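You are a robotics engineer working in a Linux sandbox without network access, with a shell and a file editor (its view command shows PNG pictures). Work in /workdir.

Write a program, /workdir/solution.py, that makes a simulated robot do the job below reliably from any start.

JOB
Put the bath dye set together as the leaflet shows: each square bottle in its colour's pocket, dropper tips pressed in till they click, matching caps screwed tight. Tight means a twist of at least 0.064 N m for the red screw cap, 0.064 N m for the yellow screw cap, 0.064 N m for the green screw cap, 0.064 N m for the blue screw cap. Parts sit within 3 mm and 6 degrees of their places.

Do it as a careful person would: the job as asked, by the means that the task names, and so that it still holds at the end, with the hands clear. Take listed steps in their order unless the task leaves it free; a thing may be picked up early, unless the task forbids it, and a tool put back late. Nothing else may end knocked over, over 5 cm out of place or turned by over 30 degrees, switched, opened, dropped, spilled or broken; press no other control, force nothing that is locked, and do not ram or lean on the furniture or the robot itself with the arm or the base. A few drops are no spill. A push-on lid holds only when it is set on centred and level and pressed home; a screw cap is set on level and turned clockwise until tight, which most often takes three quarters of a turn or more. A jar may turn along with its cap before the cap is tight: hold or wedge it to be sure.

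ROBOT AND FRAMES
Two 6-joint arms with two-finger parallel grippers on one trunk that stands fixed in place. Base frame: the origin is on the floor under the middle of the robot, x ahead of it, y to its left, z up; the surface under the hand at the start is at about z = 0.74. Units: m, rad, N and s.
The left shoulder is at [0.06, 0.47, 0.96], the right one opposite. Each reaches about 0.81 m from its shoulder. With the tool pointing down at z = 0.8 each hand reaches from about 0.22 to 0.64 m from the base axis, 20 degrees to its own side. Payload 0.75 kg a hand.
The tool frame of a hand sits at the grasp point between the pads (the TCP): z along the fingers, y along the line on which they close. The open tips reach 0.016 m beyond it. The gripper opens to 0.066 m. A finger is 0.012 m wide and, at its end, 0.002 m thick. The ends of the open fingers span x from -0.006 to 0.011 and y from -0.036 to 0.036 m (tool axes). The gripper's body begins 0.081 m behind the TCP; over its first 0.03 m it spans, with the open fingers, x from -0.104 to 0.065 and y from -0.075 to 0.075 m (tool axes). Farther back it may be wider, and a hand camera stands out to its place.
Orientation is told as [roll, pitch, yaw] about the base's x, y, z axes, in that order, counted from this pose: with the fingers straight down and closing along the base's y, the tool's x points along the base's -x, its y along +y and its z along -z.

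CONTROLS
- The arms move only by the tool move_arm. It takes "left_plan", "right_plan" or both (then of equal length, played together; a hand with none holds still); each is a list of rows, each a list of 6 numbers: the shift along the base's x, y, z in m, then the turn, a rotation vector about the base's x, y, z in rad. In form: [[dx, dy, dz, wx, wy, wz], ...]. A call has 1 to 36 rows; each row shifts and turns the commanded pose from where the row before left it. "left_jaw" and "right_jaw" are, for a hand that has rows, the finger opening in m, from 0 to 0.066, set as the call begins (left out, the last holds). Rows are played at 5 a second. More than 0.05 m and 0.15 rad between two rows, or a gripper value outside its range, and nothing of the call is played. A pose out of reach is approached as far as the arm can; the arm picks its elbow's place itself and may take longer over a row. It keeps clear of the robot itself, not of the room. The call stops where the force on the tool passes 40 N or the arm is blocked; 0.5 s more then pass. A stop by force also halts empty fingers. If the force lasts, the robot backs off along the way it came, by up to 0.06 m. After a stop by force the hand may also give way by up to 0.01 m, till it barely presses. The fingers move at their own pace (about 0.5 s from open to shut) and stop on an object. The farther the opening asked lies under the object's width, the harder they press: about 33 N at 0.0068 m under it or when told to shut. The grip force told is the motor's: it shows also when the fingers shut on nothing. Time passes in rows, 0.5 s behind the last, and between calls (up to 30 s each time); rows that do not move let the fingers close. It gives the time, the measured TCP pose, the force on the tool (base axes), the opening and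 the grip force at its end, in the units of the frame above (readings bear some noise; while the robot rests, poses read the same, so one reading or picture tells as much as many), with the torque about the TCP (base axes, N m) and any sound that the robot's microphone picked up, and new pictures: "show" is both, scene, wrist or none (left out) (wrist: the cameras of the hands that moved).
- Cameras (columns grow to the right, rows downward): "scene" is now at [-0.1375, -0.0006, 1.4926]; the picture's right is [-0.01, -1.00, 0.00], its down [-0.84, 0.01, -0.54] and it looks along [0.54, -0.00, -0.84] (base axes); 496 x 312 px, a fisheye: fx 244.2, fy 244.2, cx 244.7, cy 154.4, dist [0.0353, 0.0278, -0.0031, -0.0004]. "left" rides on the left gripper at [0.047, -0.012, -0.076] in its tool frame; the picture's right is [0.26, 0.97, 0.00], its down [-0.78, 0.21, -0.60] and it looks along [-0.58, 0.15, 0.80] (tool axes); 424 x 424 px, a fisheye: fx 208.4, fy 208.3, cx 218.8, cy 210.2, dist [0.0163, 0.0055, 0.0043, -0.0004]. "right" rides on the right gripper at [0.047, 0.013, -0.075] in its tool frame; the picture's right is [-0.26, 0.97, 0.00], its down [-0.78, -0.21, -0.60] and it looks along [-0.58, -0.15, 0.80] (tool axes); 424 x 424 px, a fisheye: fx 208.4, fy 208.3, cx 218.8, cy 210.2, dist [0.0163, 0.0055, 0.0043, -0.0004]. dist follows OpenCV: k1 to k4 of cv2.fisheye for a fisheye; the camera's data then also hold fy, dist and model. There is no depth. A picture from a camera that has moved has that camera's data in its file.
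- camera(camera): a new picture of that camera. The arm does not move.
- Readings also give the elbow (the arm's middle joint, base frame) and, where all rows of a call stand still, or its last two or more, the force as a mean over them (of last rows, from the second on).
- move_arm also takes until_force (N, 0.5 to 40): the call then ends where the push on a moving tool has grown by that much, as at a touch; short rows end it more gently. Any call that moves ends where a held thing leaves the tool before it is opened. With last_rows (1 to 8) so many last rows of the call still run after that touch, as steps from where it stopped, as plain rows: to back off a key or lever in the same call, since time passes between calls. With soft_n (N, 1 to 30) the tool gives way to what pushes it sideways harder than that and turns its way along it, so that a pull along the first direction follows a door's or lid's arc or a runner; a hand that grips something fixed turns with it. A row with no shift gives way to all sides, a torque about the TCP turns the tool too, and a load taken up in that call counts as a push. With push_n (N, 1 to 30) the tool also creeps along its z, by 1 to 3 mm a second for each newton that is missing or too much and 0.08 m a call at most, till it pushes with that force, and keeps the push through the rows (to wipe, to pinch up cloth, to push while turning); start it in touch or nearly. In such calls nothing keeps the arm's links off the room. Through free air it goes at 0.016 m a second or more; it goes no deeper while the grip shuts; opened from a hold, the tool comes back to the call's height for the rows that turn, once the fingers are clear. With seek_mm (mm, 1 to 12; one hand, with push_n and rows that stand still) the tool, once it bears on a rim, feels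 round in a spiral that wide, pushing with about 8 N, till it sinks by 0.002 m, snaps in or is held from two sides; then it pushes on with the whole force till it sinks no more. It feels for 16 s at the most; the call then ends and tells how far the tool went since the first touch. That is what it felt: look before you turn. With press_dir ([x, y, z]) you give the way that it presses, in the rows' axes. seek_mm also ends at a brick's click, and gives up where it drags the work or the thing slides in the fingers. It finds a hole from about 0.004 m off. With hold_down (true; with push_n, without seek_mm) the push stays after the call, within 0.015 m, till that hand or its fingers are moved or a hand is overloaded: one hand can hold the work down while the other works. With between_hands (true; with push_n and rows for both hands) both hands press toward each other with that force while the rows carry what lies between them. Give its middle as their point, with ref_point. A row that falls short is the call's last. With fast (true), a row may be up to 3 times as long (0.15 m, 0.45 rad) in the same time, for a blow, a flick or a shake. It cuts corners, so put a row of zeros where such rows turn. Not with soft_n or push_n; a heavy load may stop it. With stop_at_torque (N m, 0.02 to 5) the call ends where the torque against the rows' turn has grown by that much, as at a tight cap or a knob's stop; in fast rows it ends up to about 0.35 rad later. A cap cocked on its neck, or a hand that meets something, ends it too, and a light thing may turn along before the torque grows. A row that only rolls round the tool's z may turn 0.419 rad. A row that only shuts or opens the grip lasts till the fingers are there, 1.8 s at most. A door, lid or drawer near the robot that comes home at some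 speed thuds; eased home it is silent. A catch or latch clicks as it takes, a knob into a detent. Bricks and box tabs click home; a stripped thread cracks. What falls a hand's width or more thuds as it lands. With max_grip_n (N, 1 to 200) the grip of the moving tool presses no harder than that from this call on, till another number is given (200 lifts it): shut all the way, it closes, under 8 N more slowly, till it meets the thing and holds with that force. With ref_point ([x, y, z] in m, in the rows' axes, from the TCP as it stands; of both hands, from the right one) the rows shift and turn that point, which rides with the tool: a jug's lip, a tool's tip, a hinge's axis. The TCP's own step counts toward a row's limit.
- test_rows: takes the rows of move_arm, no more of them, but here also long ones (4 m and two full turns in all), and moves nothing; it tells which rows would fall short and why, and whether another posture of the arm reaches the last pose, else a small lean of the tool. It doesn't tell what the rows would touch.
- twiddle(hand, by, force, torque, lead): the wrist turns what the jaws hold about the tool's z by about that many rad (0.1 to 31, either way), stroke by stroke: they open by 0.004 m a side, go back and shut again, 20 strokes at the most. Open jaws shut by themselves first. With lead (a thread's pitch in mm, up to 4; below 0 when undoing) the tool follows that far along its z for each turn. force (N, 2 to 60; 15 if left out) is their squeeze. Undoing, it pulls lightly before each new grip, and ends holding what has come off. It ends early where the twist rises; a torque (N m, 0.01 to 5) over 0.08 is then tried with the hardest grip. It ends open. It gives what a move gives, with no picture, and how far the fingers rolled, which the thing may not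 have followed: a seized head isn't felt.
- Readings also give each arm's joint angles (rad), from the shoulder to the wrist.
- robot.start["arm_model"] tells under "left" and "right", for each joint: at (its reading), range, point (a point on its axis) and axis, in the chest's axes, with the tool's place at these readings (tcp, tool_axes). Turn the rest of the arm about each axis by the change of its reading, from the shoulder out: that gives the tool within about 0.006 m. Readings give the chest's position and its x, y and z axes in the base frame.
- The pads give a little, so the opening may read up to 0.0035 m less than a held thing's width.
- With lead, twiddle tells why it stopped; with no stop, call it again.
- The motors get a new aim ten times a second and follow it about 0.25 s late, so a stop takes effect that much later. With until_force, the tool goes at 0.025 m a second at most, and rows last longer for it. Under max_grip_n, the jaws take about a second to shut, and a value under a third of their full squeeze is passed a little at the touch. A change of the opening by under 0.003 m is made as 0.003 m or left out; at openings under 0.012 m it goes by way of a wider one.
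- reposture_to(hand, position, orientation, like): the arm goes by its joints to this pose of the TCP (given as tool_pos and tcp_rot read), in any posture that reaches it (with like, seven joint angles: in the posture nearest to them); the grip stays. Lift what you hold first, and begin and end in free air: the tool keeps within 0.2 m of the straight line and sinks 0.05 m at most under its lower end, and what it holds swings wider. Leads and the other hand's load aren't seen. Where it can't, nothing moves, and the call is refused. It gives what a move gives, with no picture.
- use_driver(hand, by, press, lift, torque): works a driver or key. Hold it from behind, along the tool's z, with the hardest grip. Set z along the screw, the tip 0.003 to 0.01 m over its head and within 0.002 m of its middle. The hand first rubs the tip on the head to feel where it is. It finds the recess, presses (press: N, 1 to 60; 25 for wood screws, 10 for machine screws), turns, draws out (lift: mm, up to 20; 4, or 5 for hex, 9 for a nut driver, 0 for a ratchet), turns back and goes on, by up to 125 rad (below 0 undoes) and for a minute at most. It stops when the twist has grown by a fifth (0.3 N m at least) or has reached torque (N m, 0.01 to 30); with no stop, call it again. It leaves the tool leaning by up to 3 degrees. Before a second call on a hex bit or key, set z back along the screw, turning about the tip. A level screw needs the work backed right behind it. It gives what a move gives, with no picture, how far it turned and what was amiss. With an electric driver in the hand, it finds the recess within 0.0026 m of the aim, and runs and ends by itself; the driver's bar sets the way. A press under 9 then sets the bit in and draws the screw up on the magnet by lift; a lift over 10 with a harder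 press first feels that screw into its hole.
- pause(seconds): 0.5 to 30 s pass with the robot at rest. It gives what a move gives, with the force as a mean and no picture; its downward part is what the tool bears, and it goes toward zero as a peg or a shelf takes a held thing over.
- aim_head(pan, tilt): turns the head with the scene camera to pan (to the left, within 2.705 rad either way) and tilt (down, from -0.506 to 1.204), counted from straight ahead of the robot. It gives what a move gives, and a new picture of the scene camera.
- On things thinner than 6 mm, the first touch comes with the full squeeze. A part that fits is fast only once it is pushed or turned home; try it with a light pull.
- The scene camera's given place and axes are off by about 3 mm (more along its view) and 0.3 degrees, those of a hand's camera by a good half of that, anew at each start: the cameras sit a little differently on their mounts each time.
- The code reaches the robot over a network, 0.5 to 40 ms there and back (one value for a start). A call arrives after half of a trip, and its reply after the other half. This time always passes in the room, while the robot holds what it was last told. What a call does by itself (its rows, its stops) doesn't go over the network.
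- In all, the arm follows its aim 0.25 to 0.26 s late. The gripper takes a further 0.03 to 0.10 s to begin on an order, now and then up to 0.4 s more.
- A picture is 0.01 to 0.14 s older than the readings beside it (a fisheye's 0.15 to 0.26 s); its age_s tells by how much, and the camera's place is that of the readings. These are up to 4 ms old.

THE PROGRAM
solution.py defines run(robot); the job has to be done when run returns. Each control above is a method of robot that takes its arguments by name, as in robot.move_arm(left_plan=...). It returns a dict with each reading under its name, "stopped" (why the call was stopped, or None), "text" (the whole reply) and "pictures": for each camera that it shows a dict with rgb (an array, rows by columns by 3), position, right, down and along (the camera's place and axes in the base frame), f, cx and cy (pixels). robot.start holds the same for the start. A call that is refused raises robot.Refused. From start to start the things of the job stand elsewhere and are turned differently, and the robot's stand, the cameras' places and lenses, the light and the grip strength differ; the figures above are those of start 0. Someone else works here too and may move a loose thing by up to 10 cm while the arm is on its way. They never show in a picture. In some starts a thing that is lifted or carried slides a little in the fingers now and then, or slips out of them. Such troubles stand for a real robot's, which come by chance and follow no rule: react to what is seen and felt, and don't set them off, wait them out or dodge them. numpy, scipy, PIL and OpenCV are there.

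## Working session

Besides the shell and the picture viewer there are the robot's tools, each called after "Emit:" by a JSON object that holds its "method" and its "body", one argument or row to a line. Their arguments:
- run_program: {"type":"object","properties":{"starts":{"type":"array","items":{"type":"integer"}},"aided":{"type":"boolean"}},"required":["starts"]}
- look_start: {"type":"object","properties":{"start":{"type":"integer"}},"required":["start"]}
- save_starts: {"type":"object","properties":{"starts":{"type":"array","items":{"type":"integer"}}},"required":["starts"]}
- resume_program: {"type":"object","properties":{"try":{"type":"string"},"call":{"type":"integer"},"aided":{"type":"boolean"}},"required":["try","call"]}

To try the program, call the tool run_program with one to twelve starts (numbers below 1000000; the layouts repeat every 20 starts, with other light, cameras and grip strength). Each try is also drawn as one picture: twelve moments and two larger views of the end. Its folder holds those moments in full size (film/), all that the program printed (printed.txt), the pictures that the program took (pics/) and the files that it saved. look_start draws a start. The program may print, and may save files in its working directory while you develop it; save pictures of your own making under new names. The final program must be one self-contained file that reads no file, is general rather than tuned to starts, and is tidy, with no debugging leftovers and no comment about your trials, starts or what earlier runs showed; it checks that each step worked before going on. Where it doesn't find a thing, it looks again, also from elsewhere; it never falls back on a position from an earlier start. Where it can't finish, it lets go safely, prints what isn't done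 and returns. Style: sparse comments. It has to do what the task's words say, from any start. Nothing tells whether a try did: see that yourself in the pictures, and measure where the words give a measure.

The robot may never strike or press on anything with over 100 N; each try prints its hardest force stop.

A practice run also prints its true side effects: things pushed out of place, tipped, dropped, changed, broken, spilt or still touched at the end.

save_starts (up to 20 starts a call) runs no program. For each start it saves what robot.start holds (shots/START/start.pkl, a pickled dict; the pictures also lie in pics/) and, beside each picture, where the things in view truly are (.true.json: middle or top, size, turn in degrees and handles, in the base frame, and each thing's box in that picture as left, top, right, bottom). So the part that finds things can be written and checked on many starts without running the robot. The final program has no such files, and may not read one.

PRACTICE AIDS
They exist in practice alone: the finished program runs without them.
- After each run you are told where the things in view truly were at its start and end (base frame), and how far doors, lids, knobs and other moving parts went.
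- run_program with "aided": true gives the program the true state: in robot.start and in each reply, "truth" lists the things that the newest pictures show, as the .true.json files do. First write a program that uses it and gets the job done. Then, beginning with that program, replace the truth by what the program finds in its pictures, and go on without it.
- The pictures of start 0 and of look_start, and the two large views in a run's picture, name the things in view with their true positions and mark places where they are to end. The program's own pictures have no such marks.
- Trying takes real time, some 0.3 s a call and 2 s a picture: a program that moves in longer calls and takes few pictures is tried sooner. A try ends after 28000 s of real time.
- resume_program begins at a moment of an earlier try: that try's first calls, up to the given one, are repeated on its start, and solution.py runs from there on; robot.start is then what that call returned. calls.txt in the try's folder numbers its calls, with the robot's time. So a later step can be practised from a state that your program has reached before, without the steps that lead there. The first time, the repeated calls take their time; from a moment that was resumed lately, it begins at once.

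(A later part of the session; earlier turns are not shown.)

```bash
cd /workdir && cat src/g_job.py
```

```text
NUDGES = [(0, 0), (0, 0), (0.0015, 0), (-0.0015, 0)]
THREAD, ROLL_STEP = 4 * np.pi, 0.125
TIGHT = 0.11  # N m at the wrist: the 0.064 asked for, the joint's friction and a margin
RASTER, TABLE_THICKNESS, TRAY_TOP = 0.002, 0.04, TABLE + 0.004
LEANS = ((0,), (0.3, -0.3), (0.5, -0.5))
STEEP_SLANTS, FLAT_SLANTS, ASKEW = (0.8, 0.65, 0.95, 0.55, 1.1), (1.45, 1.25, 1.7, 1.95), 0.52
CROSSWISE = [(np.pi / 2 + off, -np.pi / 2 - off) for off in np.radians([0, 25, -25, 55, -55, 90])]


class Job(Workplace):
    """The steps of the assembly. Each checks its outcome and raises Setback where that is amiss."""

    def reaches(self, arm, part):
        place = self.socket(part, 0).p
        return arm.distance(place) < REACH or arm is self.nearest(place)

    def hide_stand(self, view, whole=False, but=None):
        """Masks the parts in the stand, and if asked the stand too."""
        for part in self.fitted:
            if part is not but:
                view.hide(self.stand(part.in_stand() + self.off_centre[part.pocket]))
        if whole:
            for k in range(4):
                view.hide(self.stand(pocket_centre(k) + box((-0.037, 0.037), (-0.05, 0.035), (-0.034, 0), 0.04)))

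    def believable(self, part, pose):
        taken = any(norm((pose.p - other.p)[:2]) < 0.018 for _, other in self.standing())
        blank = sum(norm(pose.p - other.p) < 0.012 and abs(tilt_of(pose.R) - tilt_of(other.R)) < 0.3 for other in part.blanks) > 1
        return not taken and not blank and self.beyond_reach(pose.p) < 0.06 and self.leaflet.clearance(pose.p[None]) > 0

    def note(self, view, wanted, centre, half):
        """Enters the places of the loose parts that the view shows, as far as they are needed next."""
        self.hide_stand(view, whole=True)
        sorts = (Tip, Cap) if isinstance(wanted, Tip) else type(wanted)
        centre, scans = np.r_[centre[:2], TRAY_TOP], {}
        for part in self.parts:
            if isinstance(part, sorts) and not part.pose and part not in self.fitted:
                looks = part.sort if isinstance(part, Tip) else part.name
                scans[looks] = scans.get(looks) or scan(view, part, centre, half)
                part.pose = next((pose for score, pose in scans[looks] if score > part.sure and self.believable(part, pose)), None)
        if not wanted.pose:
            wanted.pose = next((fit.pose for fit in scan_fallen(view, wanted, centre, half) if self.believable(wanted, fit.pose)), None)

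    def search(self, part):
        """Looks over the table with the hands' cameras till the part is seen."""
        side = 1 if isinstance(part, Bottle) else -1
        first = part.last_seen if part.last_seen is not None else self.first_stand.p + (-0.07, 0.31 * side, 0)
        spots = sorted(box((0.27, 0.51), (-0.6, 0.6), (0, 0), 0.15)[::2], key=lambda spot: norm((spot - first)[:2]))
        for spot in [first] + spots:
            arm = self.nearest(spot)
            spot = np.array([max(spot[0], 0.24), spot[1], TABLE + part.top / 2])
            pose = not self.leaflet.screens(spot) and self.viewpoint(arm, spot, 0.17, 0.0)
            if pose:
                self.make_way(arm)
                self.travel(arm, pose, jaw=OPEN)
                self.note(arm.look(), part, spot, 0.18)
                if part.pose:
                    return
        doubted, part.blanks = part.blanks, []
        raise (Setback if doubted else Unfinished)(f"the {part.name} is nowhere to be seen")

    def sight(self, arm, part, known=None):
        """Refines the part's pose from a new picture; gives what is known of it then."""
        view = arm.look()
        found = scan(view, part, part.spot, 0.018 if known is None else 0.005, part.tilt)
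        if found and found[0][0] > (0.38 if known is None else 0.3):
            start = found[0][1]
            if not part.tilt:
                spin = wrap(yaw_of(start.R) - yaw_of(part.pose.R), np.pi / 2) if isinstance(part, Bottle) else 0.0
                start.R = yawed(yaw_of(part.pose.R) + spin)
            fit = fit_part(view, part, start) if known is None else \
                fit_part(view, part, start, part.pose, loosened(known, [0.0008] * 3 + [0.004] * 3))
            rivals = scan_fallen(view, part, part.spot, 0.02) if known is None and fit.share < 0.8 else []
            if fit.share > 0.3 and all(rival.share < fit.share + 0.12 for rival in rivals):
                part.pose, part.last_seen = fit.pose, fit.pose.p
                return fit.known
        part.lose()
        self.note(view, part, part.last_seen, 0.14)
        raise Setback(f"the {part.name} is not as it was")

    def top_grips(self, part, leans):
        """On the trays, small parts are taken with the gripper's long bracket turned away from the tall things behind."""
        if isinstance(part, Bottle):
            yaws = wrap(yaw_of(part.pose.R), np.pi / 2) + np.pi / 2 * np.array([0, -1, 1, 2])
        elif part.pose.p[0] + 0.055 < self.stand.p[0] and abs(part.pose.p[1]) < 0.1:
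            yaws = [0, np.pi, -0.4, 0.4, -1.57, 1.57]
        else:
            yaws = [np.pi, 3.0, 2.8, -3.0, -2.8, 0, 2.4, -2.4, 1.57, -1.57]
        for lean, (x, z, width), yaw in itertools.product(leans, part.grips, yaws):
            pad = hand(part.pose.p, yaw) @ Pose((0, 0, PAD - z), turn([0, lean, 0]))
            grip = pad @ Pose((-x, 0, -PAD))
            grip.width = width
            yield [grip.raised(part.top + FINGER_END + 0.008 - z), grip]

    def side_grips(self, part, pose, holds):
        for held in holds:
            grip = pose @ held.inv()
            grip.width = part.side_grip[1]
            yield [grip.raised(0.14), grip.raised(0.032), grip]

    def righting_holds(self, arm, part):
        """The ways to hold a fallen part from which the hand can stand it up."""
        return [held for held in part.side_holds(STEEP_SLANTS) if self.resting_place(arm, part, held, self.places(part, [arm], 0.0))]

    def choose_grip(self, part):
        """The hand to take the part with, and its poses over it and at it."""
        distance = {arm: arm.distance(part.pose.p) for arm in self.arms}
        arms = sorted(self.arms, key=lambda arm: (distance[arm] > REACH, not self.reaches(arm, part), distance[arm]))
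        if part.tilt:
            self.survey_scene()
            self.righting = {arm: self.righting_holds(arm, part) for arm in arms}
            arms.sort(key=lambda arm: -len(self.righting[arm]))
            ways = [(arm, self.righting[arm]) for arm in arms] + [(arm, part.side_holds(FLAT_SLANTS + STEEP_SLANTS)) for arm in arms]
            ways = ways[part.misses:] + ways[:part.misses]
            tiers = [(arm, self.side_grips(part, part.pose, holds), 0.003) for arm, holds in ways]
        else:
            tiers = [(arm, self.top_grips(part, leans), leeway) for arm in arms for leeway in (0.007, 0.0) for leans in LEANS]
        for arm, choices, leeway in tiers:
            self.make_way(arm)
            choice = self.roomiest(arm, choices, part.berth, part.pose.p, leeway)
            if choice:
                return arm, *choice[-2:]
        part.lose()
        raise Setback(f"the {part.name} can't be got at")

    def pick(self, part):
        arm, hover, grip = self.choose_grip(part)
        if arm.gap > part.berth + 0.003:
            arm.open(part.berth)
        if not part.tilt:
            part.pose = Pose(part.pose.p, yawed(yaw_of(grip.R @ DOWNWARD)))
        wanted, rise = grip.inv() @ part.pose, hover.p[2] - grip.p[2]

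        def over(height):
            return part.resting(part.spot + height * UP, yaw_of(part.pose.R), part.tilt) @ wanted.inv()

        high = over(rise + 0.025)
        above = [[high @ Pose((high.inv()(part.pose(part.middle))[0] - x, 0, 0))] for x in (0.047, 0.033, 0.018, 0.003)]
        self.travel(arm, (self.roomiest(arm, above, part.berth) or [hover])[0], jaw=part.berth)
        known = self.sight(arm, part)
        arm.move(over(rise), step=0.015)
        arm.settle(over(rise), 0.0025)
        self.sight(arm, part, known)
        arm.move(over(rise), over(0.008), step=0.008)
        part.misses += 1
        if arm.lower(over(0), 5.0) > 0.004:
            raise Setback(f"the fingers met something over the {part.name}")
        x, _, z = arm.pose.inv()(part.pose.p)
        arm.width = grip.width
        arm.shut()
        if not arm.grips():
            raise Setback(f"the fingers missed the {part.name}")
        arm.load, arm.held, part.misses = part, Pose((x, 0, z), wanted.R), 0
        arm.move(arm.pose.raised(0.025), step=0.008)
        return arm

    def sight_load(self, view, arm):
        """Measures how the load lies in the fingers, and masks it."""
        arm.check_hold()
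        part, prior = arm.load, view.tool @ arm.held
        model = part.looks(prior)[1]
        shifts = box((-0.003, 0.003), (-0.001, 0.001), (-0.018, 0.005), 0.0005)
        score = agreement(view, model(prior.inv()(view.cam.p)), prior, shifts @ prior.R.T) - 8 * np.linalg.norm(shifts * [2, 2, 1], axis=1)
        slid = prior @ Pose(shifts[np.argmax(score)])
        known = information([0.0008, 0.0005, 0.003, 0.004, 0.01, 0.006])
        kept, moved = [fit_edges(view, model, prior, known, (3, 2, 2), 3, start, blur=0.7) for start in (prior, slid)]
        fit = moved if moved.share > kept.share + 0.05 else kept
        if fit.share > 0.5 or fit.share > kept.share + 0.15:
            arm.held = view.tool.inv() @ fit.pose
        view.hide(fit.pose(part.hull))

    def sight_stand(self, view, doubt):
        """Finds the stand within doubt of where it was; if it isn't there, looks for it from the head."""
        self.hide_stand(view)
        shifts = level_grid((0, 0, 0), (doubt, doubt), 0.001).reshape(-1, 3)
        edges = stand_edges(self.stand.inv()(view.cam.p))
        start = self.stand.moved(shifts[np.argmax(agreement(view, edges[::2], self.stand, shifts))])
        known = information([doubt, doubt, 0.003, 0.012, 0.012, 0.03])
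        fit = fit_edges(view, stand_edges, self.stand, known, (5, 4, 3, 2, 2), start=start, glare=1.5)
        if fit.share < 0.5 or fit.hits < 60:
            self.survey_scene()
            raise Setback("the stand is not where it was")
        self.stand = fit.pose

    def sight_socket(self, arm, doubt):
        """Measures the load, the stand and, for a tip or cap, how its bottle sits in the pocket."""
        view, bottle = arm.look(), self.parts[arm.load.pocket]
        self.sight_load(view, arm)
        past_load = view.free.copy()
        self.sight_stand(view, doubt)
        if bottle is not arm.load:
            view.free = past_load
            self.hide_stand(view, but=bottle)
            centred = self.stand @ Pose(pocket_centre(bottle.pocket) + bottle.seat * UP)
            fit = fit_edges(view, bottle.edges, centred, information([8e-4, 8e-4, 3e-4, 0.003, 0.003, 0.02]), (2, 2, 1.5), floor=3)
            if fit.share > 0.45 and fit.hits > 40:
                self.off_centre[bottle.pocket, :2] = np.clip(centred.inv()(fit.pose.p)[:2], -0.0012, 0.0012)

    def let_go(self, arm, opening):
        arm.relax()
        arm.load = None
        arm.open(opening)

    def table_room(self):
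        """A raster over the table, and how far each of its points is from the edge and from all things but the stand."""
        grid = level_grid((0.4, 0.05, TABLE), (0.21, 0.39), RASTER)
        self.hide_stand(self.scene, whole=True)
        past_edge = np.maximum.accumulate(bare_table(self.scene, grid - TABLE_THICKNESS * UP), axis=1)
        bare = cv2.morphologyEx(bare_table(self.scene, grid).astype(np.uint8), cv2.MORPH_CLOSE, np.ones((5, 5), np.uint8))
        _, patch = cv2.connectedComponents(bare & past_edge)
        top = patch == np.bincount(patch.ravel(), patch.ravel() > 0).argmax()
        room = RASTER * (cv2.distanceTransform(top.astype(np.uint8), cv2.DIST_L2, 5) - 0.5)
        for part, pose in self.standing():
            if part not in self.fitted:
                room = np.minimum(room, np.linalg.norm((grid - pose.p)[..., :2], axis=2) - part.radius - 0.012)
        return grid, room

    def bare_spots(self, arms):
        """The bare places on the table that all these hands reach, and the room at each."""
        grid, room = self.table_room()
        reach = np.max([np.linalg.norm((grid - arm.chain.shoulder)[..., :2], axis=2) for arm in arms], 0)
        keep = (reach > 0.33) & (reach < REACH - 0.003) & (room > 0.014)
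        return grid[keep], room[keep]

    def free_spots(self, arms, spacing=0.02):
        """The places before the stand where these hands can set a part down, the best first."""
        spots, room = self.bare_spots(arms)
        room = np.minimum(room, stand_clearance(self.stand, spots) - 0.006)
        kept = []
        for i in np.argsort(0.03 * (spots[:, 0] + np.abs(spots[:, 1])) - np.minimum(room, 0.04)):
            if room[i] > 0.014 and spots[i, 0] < self.stand.p[0] and all(norm(spots[i] - other) > spacing for other in kept):
                kept.append(spots[i])
        return kept

    def places(self, part, arms, tilt):
        """The poses in which a part that is held from its side might be set down, along the table's edge if it can be."""
        spots = self.free_spots(arms, 0.035)
        for place in (part.resting(spot, yaw, tilt) for yaws in CROSSWISE for spot in spots for yaw in yaws):
            shadow = place(part.hull) * [1, 1, 0] + TABLE * UP
            turned = norm(place.to(part.pose)[3:]) > 0.2
            if not tilt or (turned and stand_clearance(self.stand, shadow).min() > 0.006 and bare_table(self.scene, shadow).mean() > 0.9):
                yield place

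    def resting_place(self, arm, part, held, places):
        """The first of the places where the hand has room to set down the part that it holds so; None if there is none."""
        downs = (place @ held.inv() for place in places)
        choice = self.roomiest(arm, ([down.raised(0.12), down.raised(0.035), down] for down in downs), part.opening, part.pose.p)
        return choice and choice[-1] @ held

    def put_down(self, arm, part):
        """Stands the part on the table. One that is held too flat for that is laid where it can be taken more steeply."""
        def can_be_righted(place):
            return self.roomiest(arm, self.side_grips(part, place, self.righting[arm]), part.side_berth, part.pose.p, 0.012)

        self.make_way(arm)
        if tilt_of(arm.held.R @ DOWNWARD) < ASKEW:
            ways = [(part.resting(spot, yaw) for spot in self.free_spots(self.arms) for yaw in (0, np.pi, -0.4, 0.4))]
        else:
            ways = [self.places(part, [arm], 0.0)] + [filter(can_be_righted, self.places(part, [arm], tilt)) for tilt in part.rests]
            ways += [self.places(part, self.arms, tilt) for tilt in part.rests]
        place = next(filter(None, (self.resting_place(arm, part, arm.held, places) for places in ways)), None)
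        if not place:
            raise Unfinished(f"there is no room to set the {part.name} down")
< truncated lines 266-284 >
...s, key=lambda yaw: abs(np.cos(yaw)) + 0.1 * abs(wrap(yaw - now)))
        choices = [[self.socket(part, height, yaw) @ held.inv() for height in (part.clear + 0.006, part.seat)] for yaw in yaws]
        choice = self.roomiest(arm, choices, part.opening - 0.006, self.socket(part, 0).p)
        if not choice:
            raise Unfinished(f"the place of the {part.name} can't be got at")
        return yaws[choices.index(choice)]

    def place(self, arm, part):
        """Takes the part in the hand to its pocket, or its bottle, and puts it home."""
        def over(height, nudge=(0, 0)):
            return self.socket(part, height, yaw) @ Pose((*nudge, 0)) @ arm.held.inv()

        self.make_way(arm)
        yaw = self.facing(arm, part, arm.held)
        self.travel(arm, arm.drawn_in(over(part.clear + 0.018)))
        self.sight_socket(arm, 0.012)
        arm.move(over(part.clear + 0.008), step=0.008)
        for nudge in NUDGES:
            arm.settle(over(part.entry + 0.009, nudge), 0.0015)
            self.sight_socket(arm, 0.003)
            arm.settle(over(part.entry + 0.008, nudge), 0.002, 2)
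            left = arm.lower(over(part.seat - 0.005, nudge), 6.0 if isinstance(part, Bottle) else 3.5) - 0.005
            arm.check_hold()
            if left < 0.0065 and (not isinstance(part, Tip) or self.press(arm)):
                self.fitted.append(part)
                if isinstance(part, Cap):
                    arm.load, part.turned = None, 0.0
                    return self.tighten(arm, part, arm.held)
                self.let_go(arm, part.opening - 0.005)
                return arm.move(arm.drawn_in(arm.pose.raised(0.04)), step=0.012)
        raise Setback(f"the {part.name} does not go in")

    def press(self, arm):
        """Pushes straight down, harder and harder, till the tip clicks."""
        for force in range(8, 30, 3):
            if "snap" in arm.heard or "click" in arm.heard:
                return True
            arm.bear([arm.pose], force)
        return "snap" in arm.heard or "click" in arm.heard

    def roll_room(self, arm, pose_at, direction, target):
        """How far the wrist can roll from where it is: clockwise for direction 1."""
        angle = 0.0
        while abs(arm.q[5] - arm.sign * direction * (angle + ROLL_STEP)) < 2.95 and \
                self.clearance(arm, [pose_at(direction * (angle + ROLL_STEP))], 0.04, target) > 0.006:
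            angle += ROLL_STEP
        return angle

    def screw(self, arm, cap, held):
        """Turns the cap in strokes, with a grip so light that the pads slip soon after it is tight."""
        top, resisted, offsets = self.socket(cap, cap.seat).p, 0.0, []

        def pose_at(angle):
            sunk = (cap.seat - cap.tight) * min(1.0, (cap.turned + max(angle, 0)) / THREAD)
            return Pose(top - sunk * UP, yawed(yaw - angle)) @ held.inv()

        while cap.turned < 1.5 * THREAD:
            arm.shut(13)
            if not arm.grips():
                raise Setback(f"the fingers missed the {cap.name}")
            yaw, gap, angle = yaw_of((arm.pose @ held).R), arm.gap, 0.0
            room = self.roll_room(arm, pose_at, 1, top)
            while angle < room:
                count = 2 if resisted or cap.turned + angle > THREAD - 1.4 else 6
                angles = [a for a in angle + ROLL_STEP * np.arange(1, count + 1) if a <= room]
                arm.bear([pose_at(a) for a in angles], 1.0 if cap.turned + angle < 1.4 else 0.0)
                angle = angles[-1]
                offsets.append(arm.windup - arm.twist)
                twist = (arm.twist + arm.windup - np.mean(offsets)) / 2
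                if twist > TIGHT or arm.gap < gap - 0.0015:
                    resisted += max(twist, TIGHT)
                    break
                resisted = resisted if angle < 0.75 else 0.0
            cap.turned += angle
            self.let_go(arm, 0.04)
            if resisted > (2.7 if cap.turned > THREAD + 0.25 else 8) * TIGHT:
                return
            yaw, held, arm.width = yaw_of((arm.pose @ held).R), cap.regrip, cap.width
            back = min(self.roll_room(arm, pose_at, -1, top), max(0.75, THREAD + 1.5 - cap.turned))
            if not back:
                break
            arm.bear([pose_at(-a) for a in np.arange(0, back + 0.01, ROLL_STEP)])
            arm.settle(pose_at(-back), 0.001, 3)
            arm.relax()
        raise Setback(f"the {cap.name} does not get tight")

    def sight_cap(self, arm, cap, doubt):
        """How high the cap sits on its bottle over its tight place."""
        view = arm.look()
        self.sight_stand(view, doubt)
        view.free = past_fingers(view)
        home, shifts = self.socket(cap, cap.tight), box((-0.002, 0.002), (-0.002, 0.002), (-0.001, 0.008), 0.001)
        score = rate(view, cap, home, shifts)
        if score.max() < 0.15:
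            self.fitted.remove(cap)
            cap.pose, cap.last_seen = None, home.p
            raise Setback(f"the {cap.name} is not on its bottle")
        known = information([5e-4, 5e-4, 0.004, 0.01, 0.01, 0.01])
        fit = fit_edges(view, cap.edges, home, known, (2, 2, 1.5), floor=3, start=home.moved(shifts[np.argmax(score)]))
        return fit.pose.p[2] - home.p[2]

    def tighten(self, arm, cap, held):
        self.screw(arm, cap, held)
        arm.move(arm.drawn_in(arm.pose.raised(0.05)), step=0.012)
        if self.sight_cap(arm, cap, 0.004) > 0.002 and cap.turned < THREAD:
            raise Setback(f"the {cap.name} has not gone down on its thread")
        self.tight.append(cap)

    def retighten(self, arm, cap):
        """Takes hold again of a cap that is on its bottle but not tight."""
        def over(height):
            return self.socket(cap, height, yaw) @ cap.regrip.inv()

        self.make_way(arm)
        yaw = self.facing(arm, cap, cap.regrip)
        self.travel(arm, arm.drawn_in(over(cap.tight + 0.05)), jaw=0.04)
        height = np.clip(self.sight_cap(arm, cap, 0.012), 0, cap.seat - cap.tight)
        cap.turned = min(cap.turned, THREAD * (1 - height / (cap.seat - cap.tight)))
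        arm.move(over(cap.tight + 0.04), over(cap.tight + height + 0.004), step=0.008)
        arm.settle(over(cap.tight + height), 0.001, 4)
        arm.width = cap.width
        self.tighten(arm, cap, cap.regrip)

    def stand_way(self, shifts, leeway):
        """The places on the stand's way over bare table, for the first of the shifts that has one."""
        grid, room = self.table_room()
        outline = self.stand(rectangle((0, 0, TABLE - STAND_TOP), (0.26, 0.084), 0, trim=0).point)
        for shift, first in ((shift, first) for shift in shifts for first in ([0, 1, 0], [1, 0, 0])):
            swept = np.vstack([outline + step for step in (*np.linspace(0, shift * first, 12), *np.linspace(shift * first, shift, 12))])
            away = stand_clearance(self.stand, swept)
            cols, rows = np.clip(np.round((swept - grid[0, 0])[:, :2] / RASTER).astype(int), 0, np.array(room.shape[::-1]) - 1).T
            if ((away < 0.006) | (room[rows, cols] > np.minimum(leeway, away / 2))).all():
                return [self.stand.p + shift * first, self.stand.p + shift]
        return None

    def at_stand(self, point, yaw, lean):
        """The tool with its fingertips at a point of the stand, turned from square to it and leaning."""
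        facing = wrap(yaw_of(self.stand.R) + np.pi / 2, np.pi) + yaw
        return Pose(self.stand(point), yawed(facing) @ turn([0, -lean, 0]) @ DOWNWARD) @ Pose((-0.0034, 0, -FINGER_END))

    def stand_hold(self, way):
        """How to take the stand: by a wall between two empty pockets, or else by a bottle in it."""
        full = {part.pocket for part in self.fitted}
        holds = [((pocket_centre(k) + pocket_centre(k + 1)) / 2 - 0.014 * UP, 0.0, 0.0275) for k in (1, 0, 2) if not full & {k, k + 1}]
        holds += [(pocket_centre(k) + 0.016 * UP, yaw, 0.034) for k in (1, 2, 0, 3) if k in full for yaw in (-np.pi / 2, np.pi / 2)]
        free = [arm for arm in self.arms if not arm.load]
        for leans in ((0, 0.1, 0.2, 0.3, -0.1, -0.2, -0.3), (0.4, 0.5, 0.6, 0.7, -0.45, -0.6)):
            for (point, yaw, width), lean, arm in itertools.product(holds, leans, free):
                low = self.at_stand(point * [1, 1, 0] + 0.016 * UP, yaw, lean)
                poses = [low.moved((p - self.stand.p) * [1, 1, 0] + 0.006 * arm.outward(p)) for p in (self.stand.p, *way)]
                poses = [pose.raised(0.075 if width > 0.03 else 0.03) for pose in poses] + poses
                room = self.leaflet.clearance(np.vstack([pose(gripper_points(0.047)) for pose in poses]))
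                if room > 0.006 and all(arm.posture(pose) is not None for pose in poses):
                    arm.width = width
                    return arm, (point, yaw, lean), poses[0].p[2] - self.at_stand(point, yaw, lean).p[2]
        raise Unfinished("the stand is out of reach")

    def slide_stand(self, way):
        """Slides the stand over the table through the given places."""
        arm, hold, rise = self.stand_hold(way)
        self.make_way(arm)
        self.travel(arm, self.at_stand(*hold).raised(rise), jaw=0.047)
        self.sight_stand(arm.look(), 0.012)
        arm.move(self.at_stand(*hold).raised(rise), self.at_stand(*hold).raised(0.025), step=0.008)
        self.sight_stand(arm.look(), 0.004)
        arm.settle(self.at_stand(*hold).raised(0.02), 0.001)
        arm.move(self.at_stand(*hold), step=0.005)
        grip = arm.pose
        arm.shut()
        if not arm.grips():
            raise Setback("the fingers missed the stand")
        self.stand_home = self.stand_home or self.stand
        for place in way:
            arm.drag(grip.moved((place - self.stand.p) * [1, 1, 0] + 0.001 * UP))
        self.stand = self.stand.moved((arm.pose.p - grip.p) * [1, 1, 0])
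        self.let_go(arm, 0.045)
        arm.move(arm.pose.raised(rise), step=0.01)
        self.survey_scene()

    def stand_excess(self, shift=0.0):
        """How far the stand's worst pocket would lie out of reach."""
        return max(self.beyond_reach(self.stand(pocket_centre(k)) + shift) for k in range(4))

    def fetch_stand(self):
        """Slides the stand to the nearest place where its pockets are in reach and parts can be passed on before it."""
        spots, room = self.bare_spots(self.arms)
        spots = spots[room > 0.016]
        shifts = box((-0.21, max(0.0, 0.36 - self.stand.p[0])), (-0.1, 0.1), (0, 0), 0.004)[::2]
        shifts = sorted(shifts, key=lambda shift: norm(shift * [1, 1.5, 0]))

        def serves(shift, margin, gap):
            before = spots[spots[:, 0] < self.stand.p[0] + shift[0]]
            return self.stand_excess(shift) < -margin and (stand_clearance(self.stand.moved(shift), before) > gap).any()

        for margin, gap, leeway in ((0.02, 0.036, 0.012), (0.011, 0.03, 0.008), (0.002, 0.026, 0.005), (-0.004, 0.023, 0.005)):
            way = self.stand_way((shift for shift in shifts if serves(shift, margin, gap)), leeway)
            if way:
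                return self.slide_stand(way)
        raise Unfinished("the stand can't be brought into reach")

    def stand_is_home(self):
        return not self.stand_home or norm(self.stand.p - self.stand_home.p) < 0.04

    def return_stand(self):
        """Slides the stand back to where it stood."""
        self.survey_scene()
        offsets = sorted(box((-0.03, 0), (-0.016, 0.016), (0, 0), 0.005)[::2], key=norm)
        way = self.stand_way([(self.stand_home.p - self.stand.p) * [1, 1, 0] + offset for offset in offsets], 0.006)
        if not way:
            raise Setback("the stand's old place is not free")
        self.slide_stand(way)

    def advance(self, part):
        if self.stand_excess() > (0.009 if self.fitted or self.stand_home else -0.005):
            return self.fetch_stand()
        if part in self.fitted:
            return self.retighten(self.nearest(self.socket(part, 0).p), part)
        arm = next((arm for arm in self.arms if arm.load is part), None)
        if not arm:
            if not part.pose:
                self.search(part)
            arm = self.pick(part)
        arm.heard = ""
        well_held = norm(turn_of(arm.held.R @ DOWNWARD)) < 0.1 and any(abs(arm.width - grip[2]) < 0.003 for grip in part.grips)
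        if well_held and self.reaches(arm, part):
            return self.place(arm, part)
        if not self.free_spots(self.arms):
            self.survey_scene()
        if not self.free_spots(self.arms):
            return self.fetch_stand()
        self.put_down(arm, part)

    def recover(self):
        for arm in self.arms:
            if arm.load and arm.empty():
                arm.load.pose, arm.load.last_seen, arm.load = None, arm.pose.p, None
            if arm.pose.p[2] < CRUISE - 0.01:
                arm.relax()
                if not arm.load:
                    arm.open(min(OPEN, arm.gap + 0.012))
                arm.move(arm.drawn_in(arm.pose.raised(CRUISE - arm.pose.p[2])), step=0.015)
            if not arm.in_step:
                self.park(arm)

    def done(self, part):
        return part in (self.tight if isinstance(part, Cap) else self.fitted)

    def persist(self, step, done, failure, tries):
        troubled, self.setbacks = False, 0
        for _ in range(tries):
            try:
                if troubled:
                    self.recover()
                troubled = False
                if not done():
                    step()
                if done():
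                    return
            except (Setback, self.robot.Refused) as setback:
                print(f"Trying again: {setback}.")
                troubled, self.setbacks = True, self.setbacks + 1
        raise Unfinished(failure)

    def assemble(self):
        for arm in self.arms:
            self.persist(lambda: self.prepare(arm), lambda: arm.matched, f"the {arm.side} arm could not be matched with its camera", 5)
        for part in self.parts:
            self.persist(lambda: self.advance(part), lambda: self.done(part), f"the {part.name} could not be fitted", 12)
        self.persist(self.return_stand, self.stand_is_home, "the stand could not be put back where it stood", 3)

    def withdraw(self):
        """Sets down what a hand still holds and draws both hands back."""
        steps = [self.recover] + [lambda arm=arm: arm.load and self.put_down(arm, arm.load) for arm in self.arms]
        for step in steps + [lambda arm=arm: self.park(arm) for arm in self.arms]:
            try:
                step()
            except (Setback, Unfinished, self.robot.Refused) as trouble:
                print(f"While drawing back: {trouble}.")


def run(robot):
    job = Job(robot)
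    try:
        job.assemble()
    except Unfinished as reason:
        print(f"Stopped: {reason}.")
    job.withdraw()
    missing = [part.name for part in job.parts if not job.done(part)]
    print("Not done: " + ", ".join(missing) + "." if missing else "The set is complete.")
```

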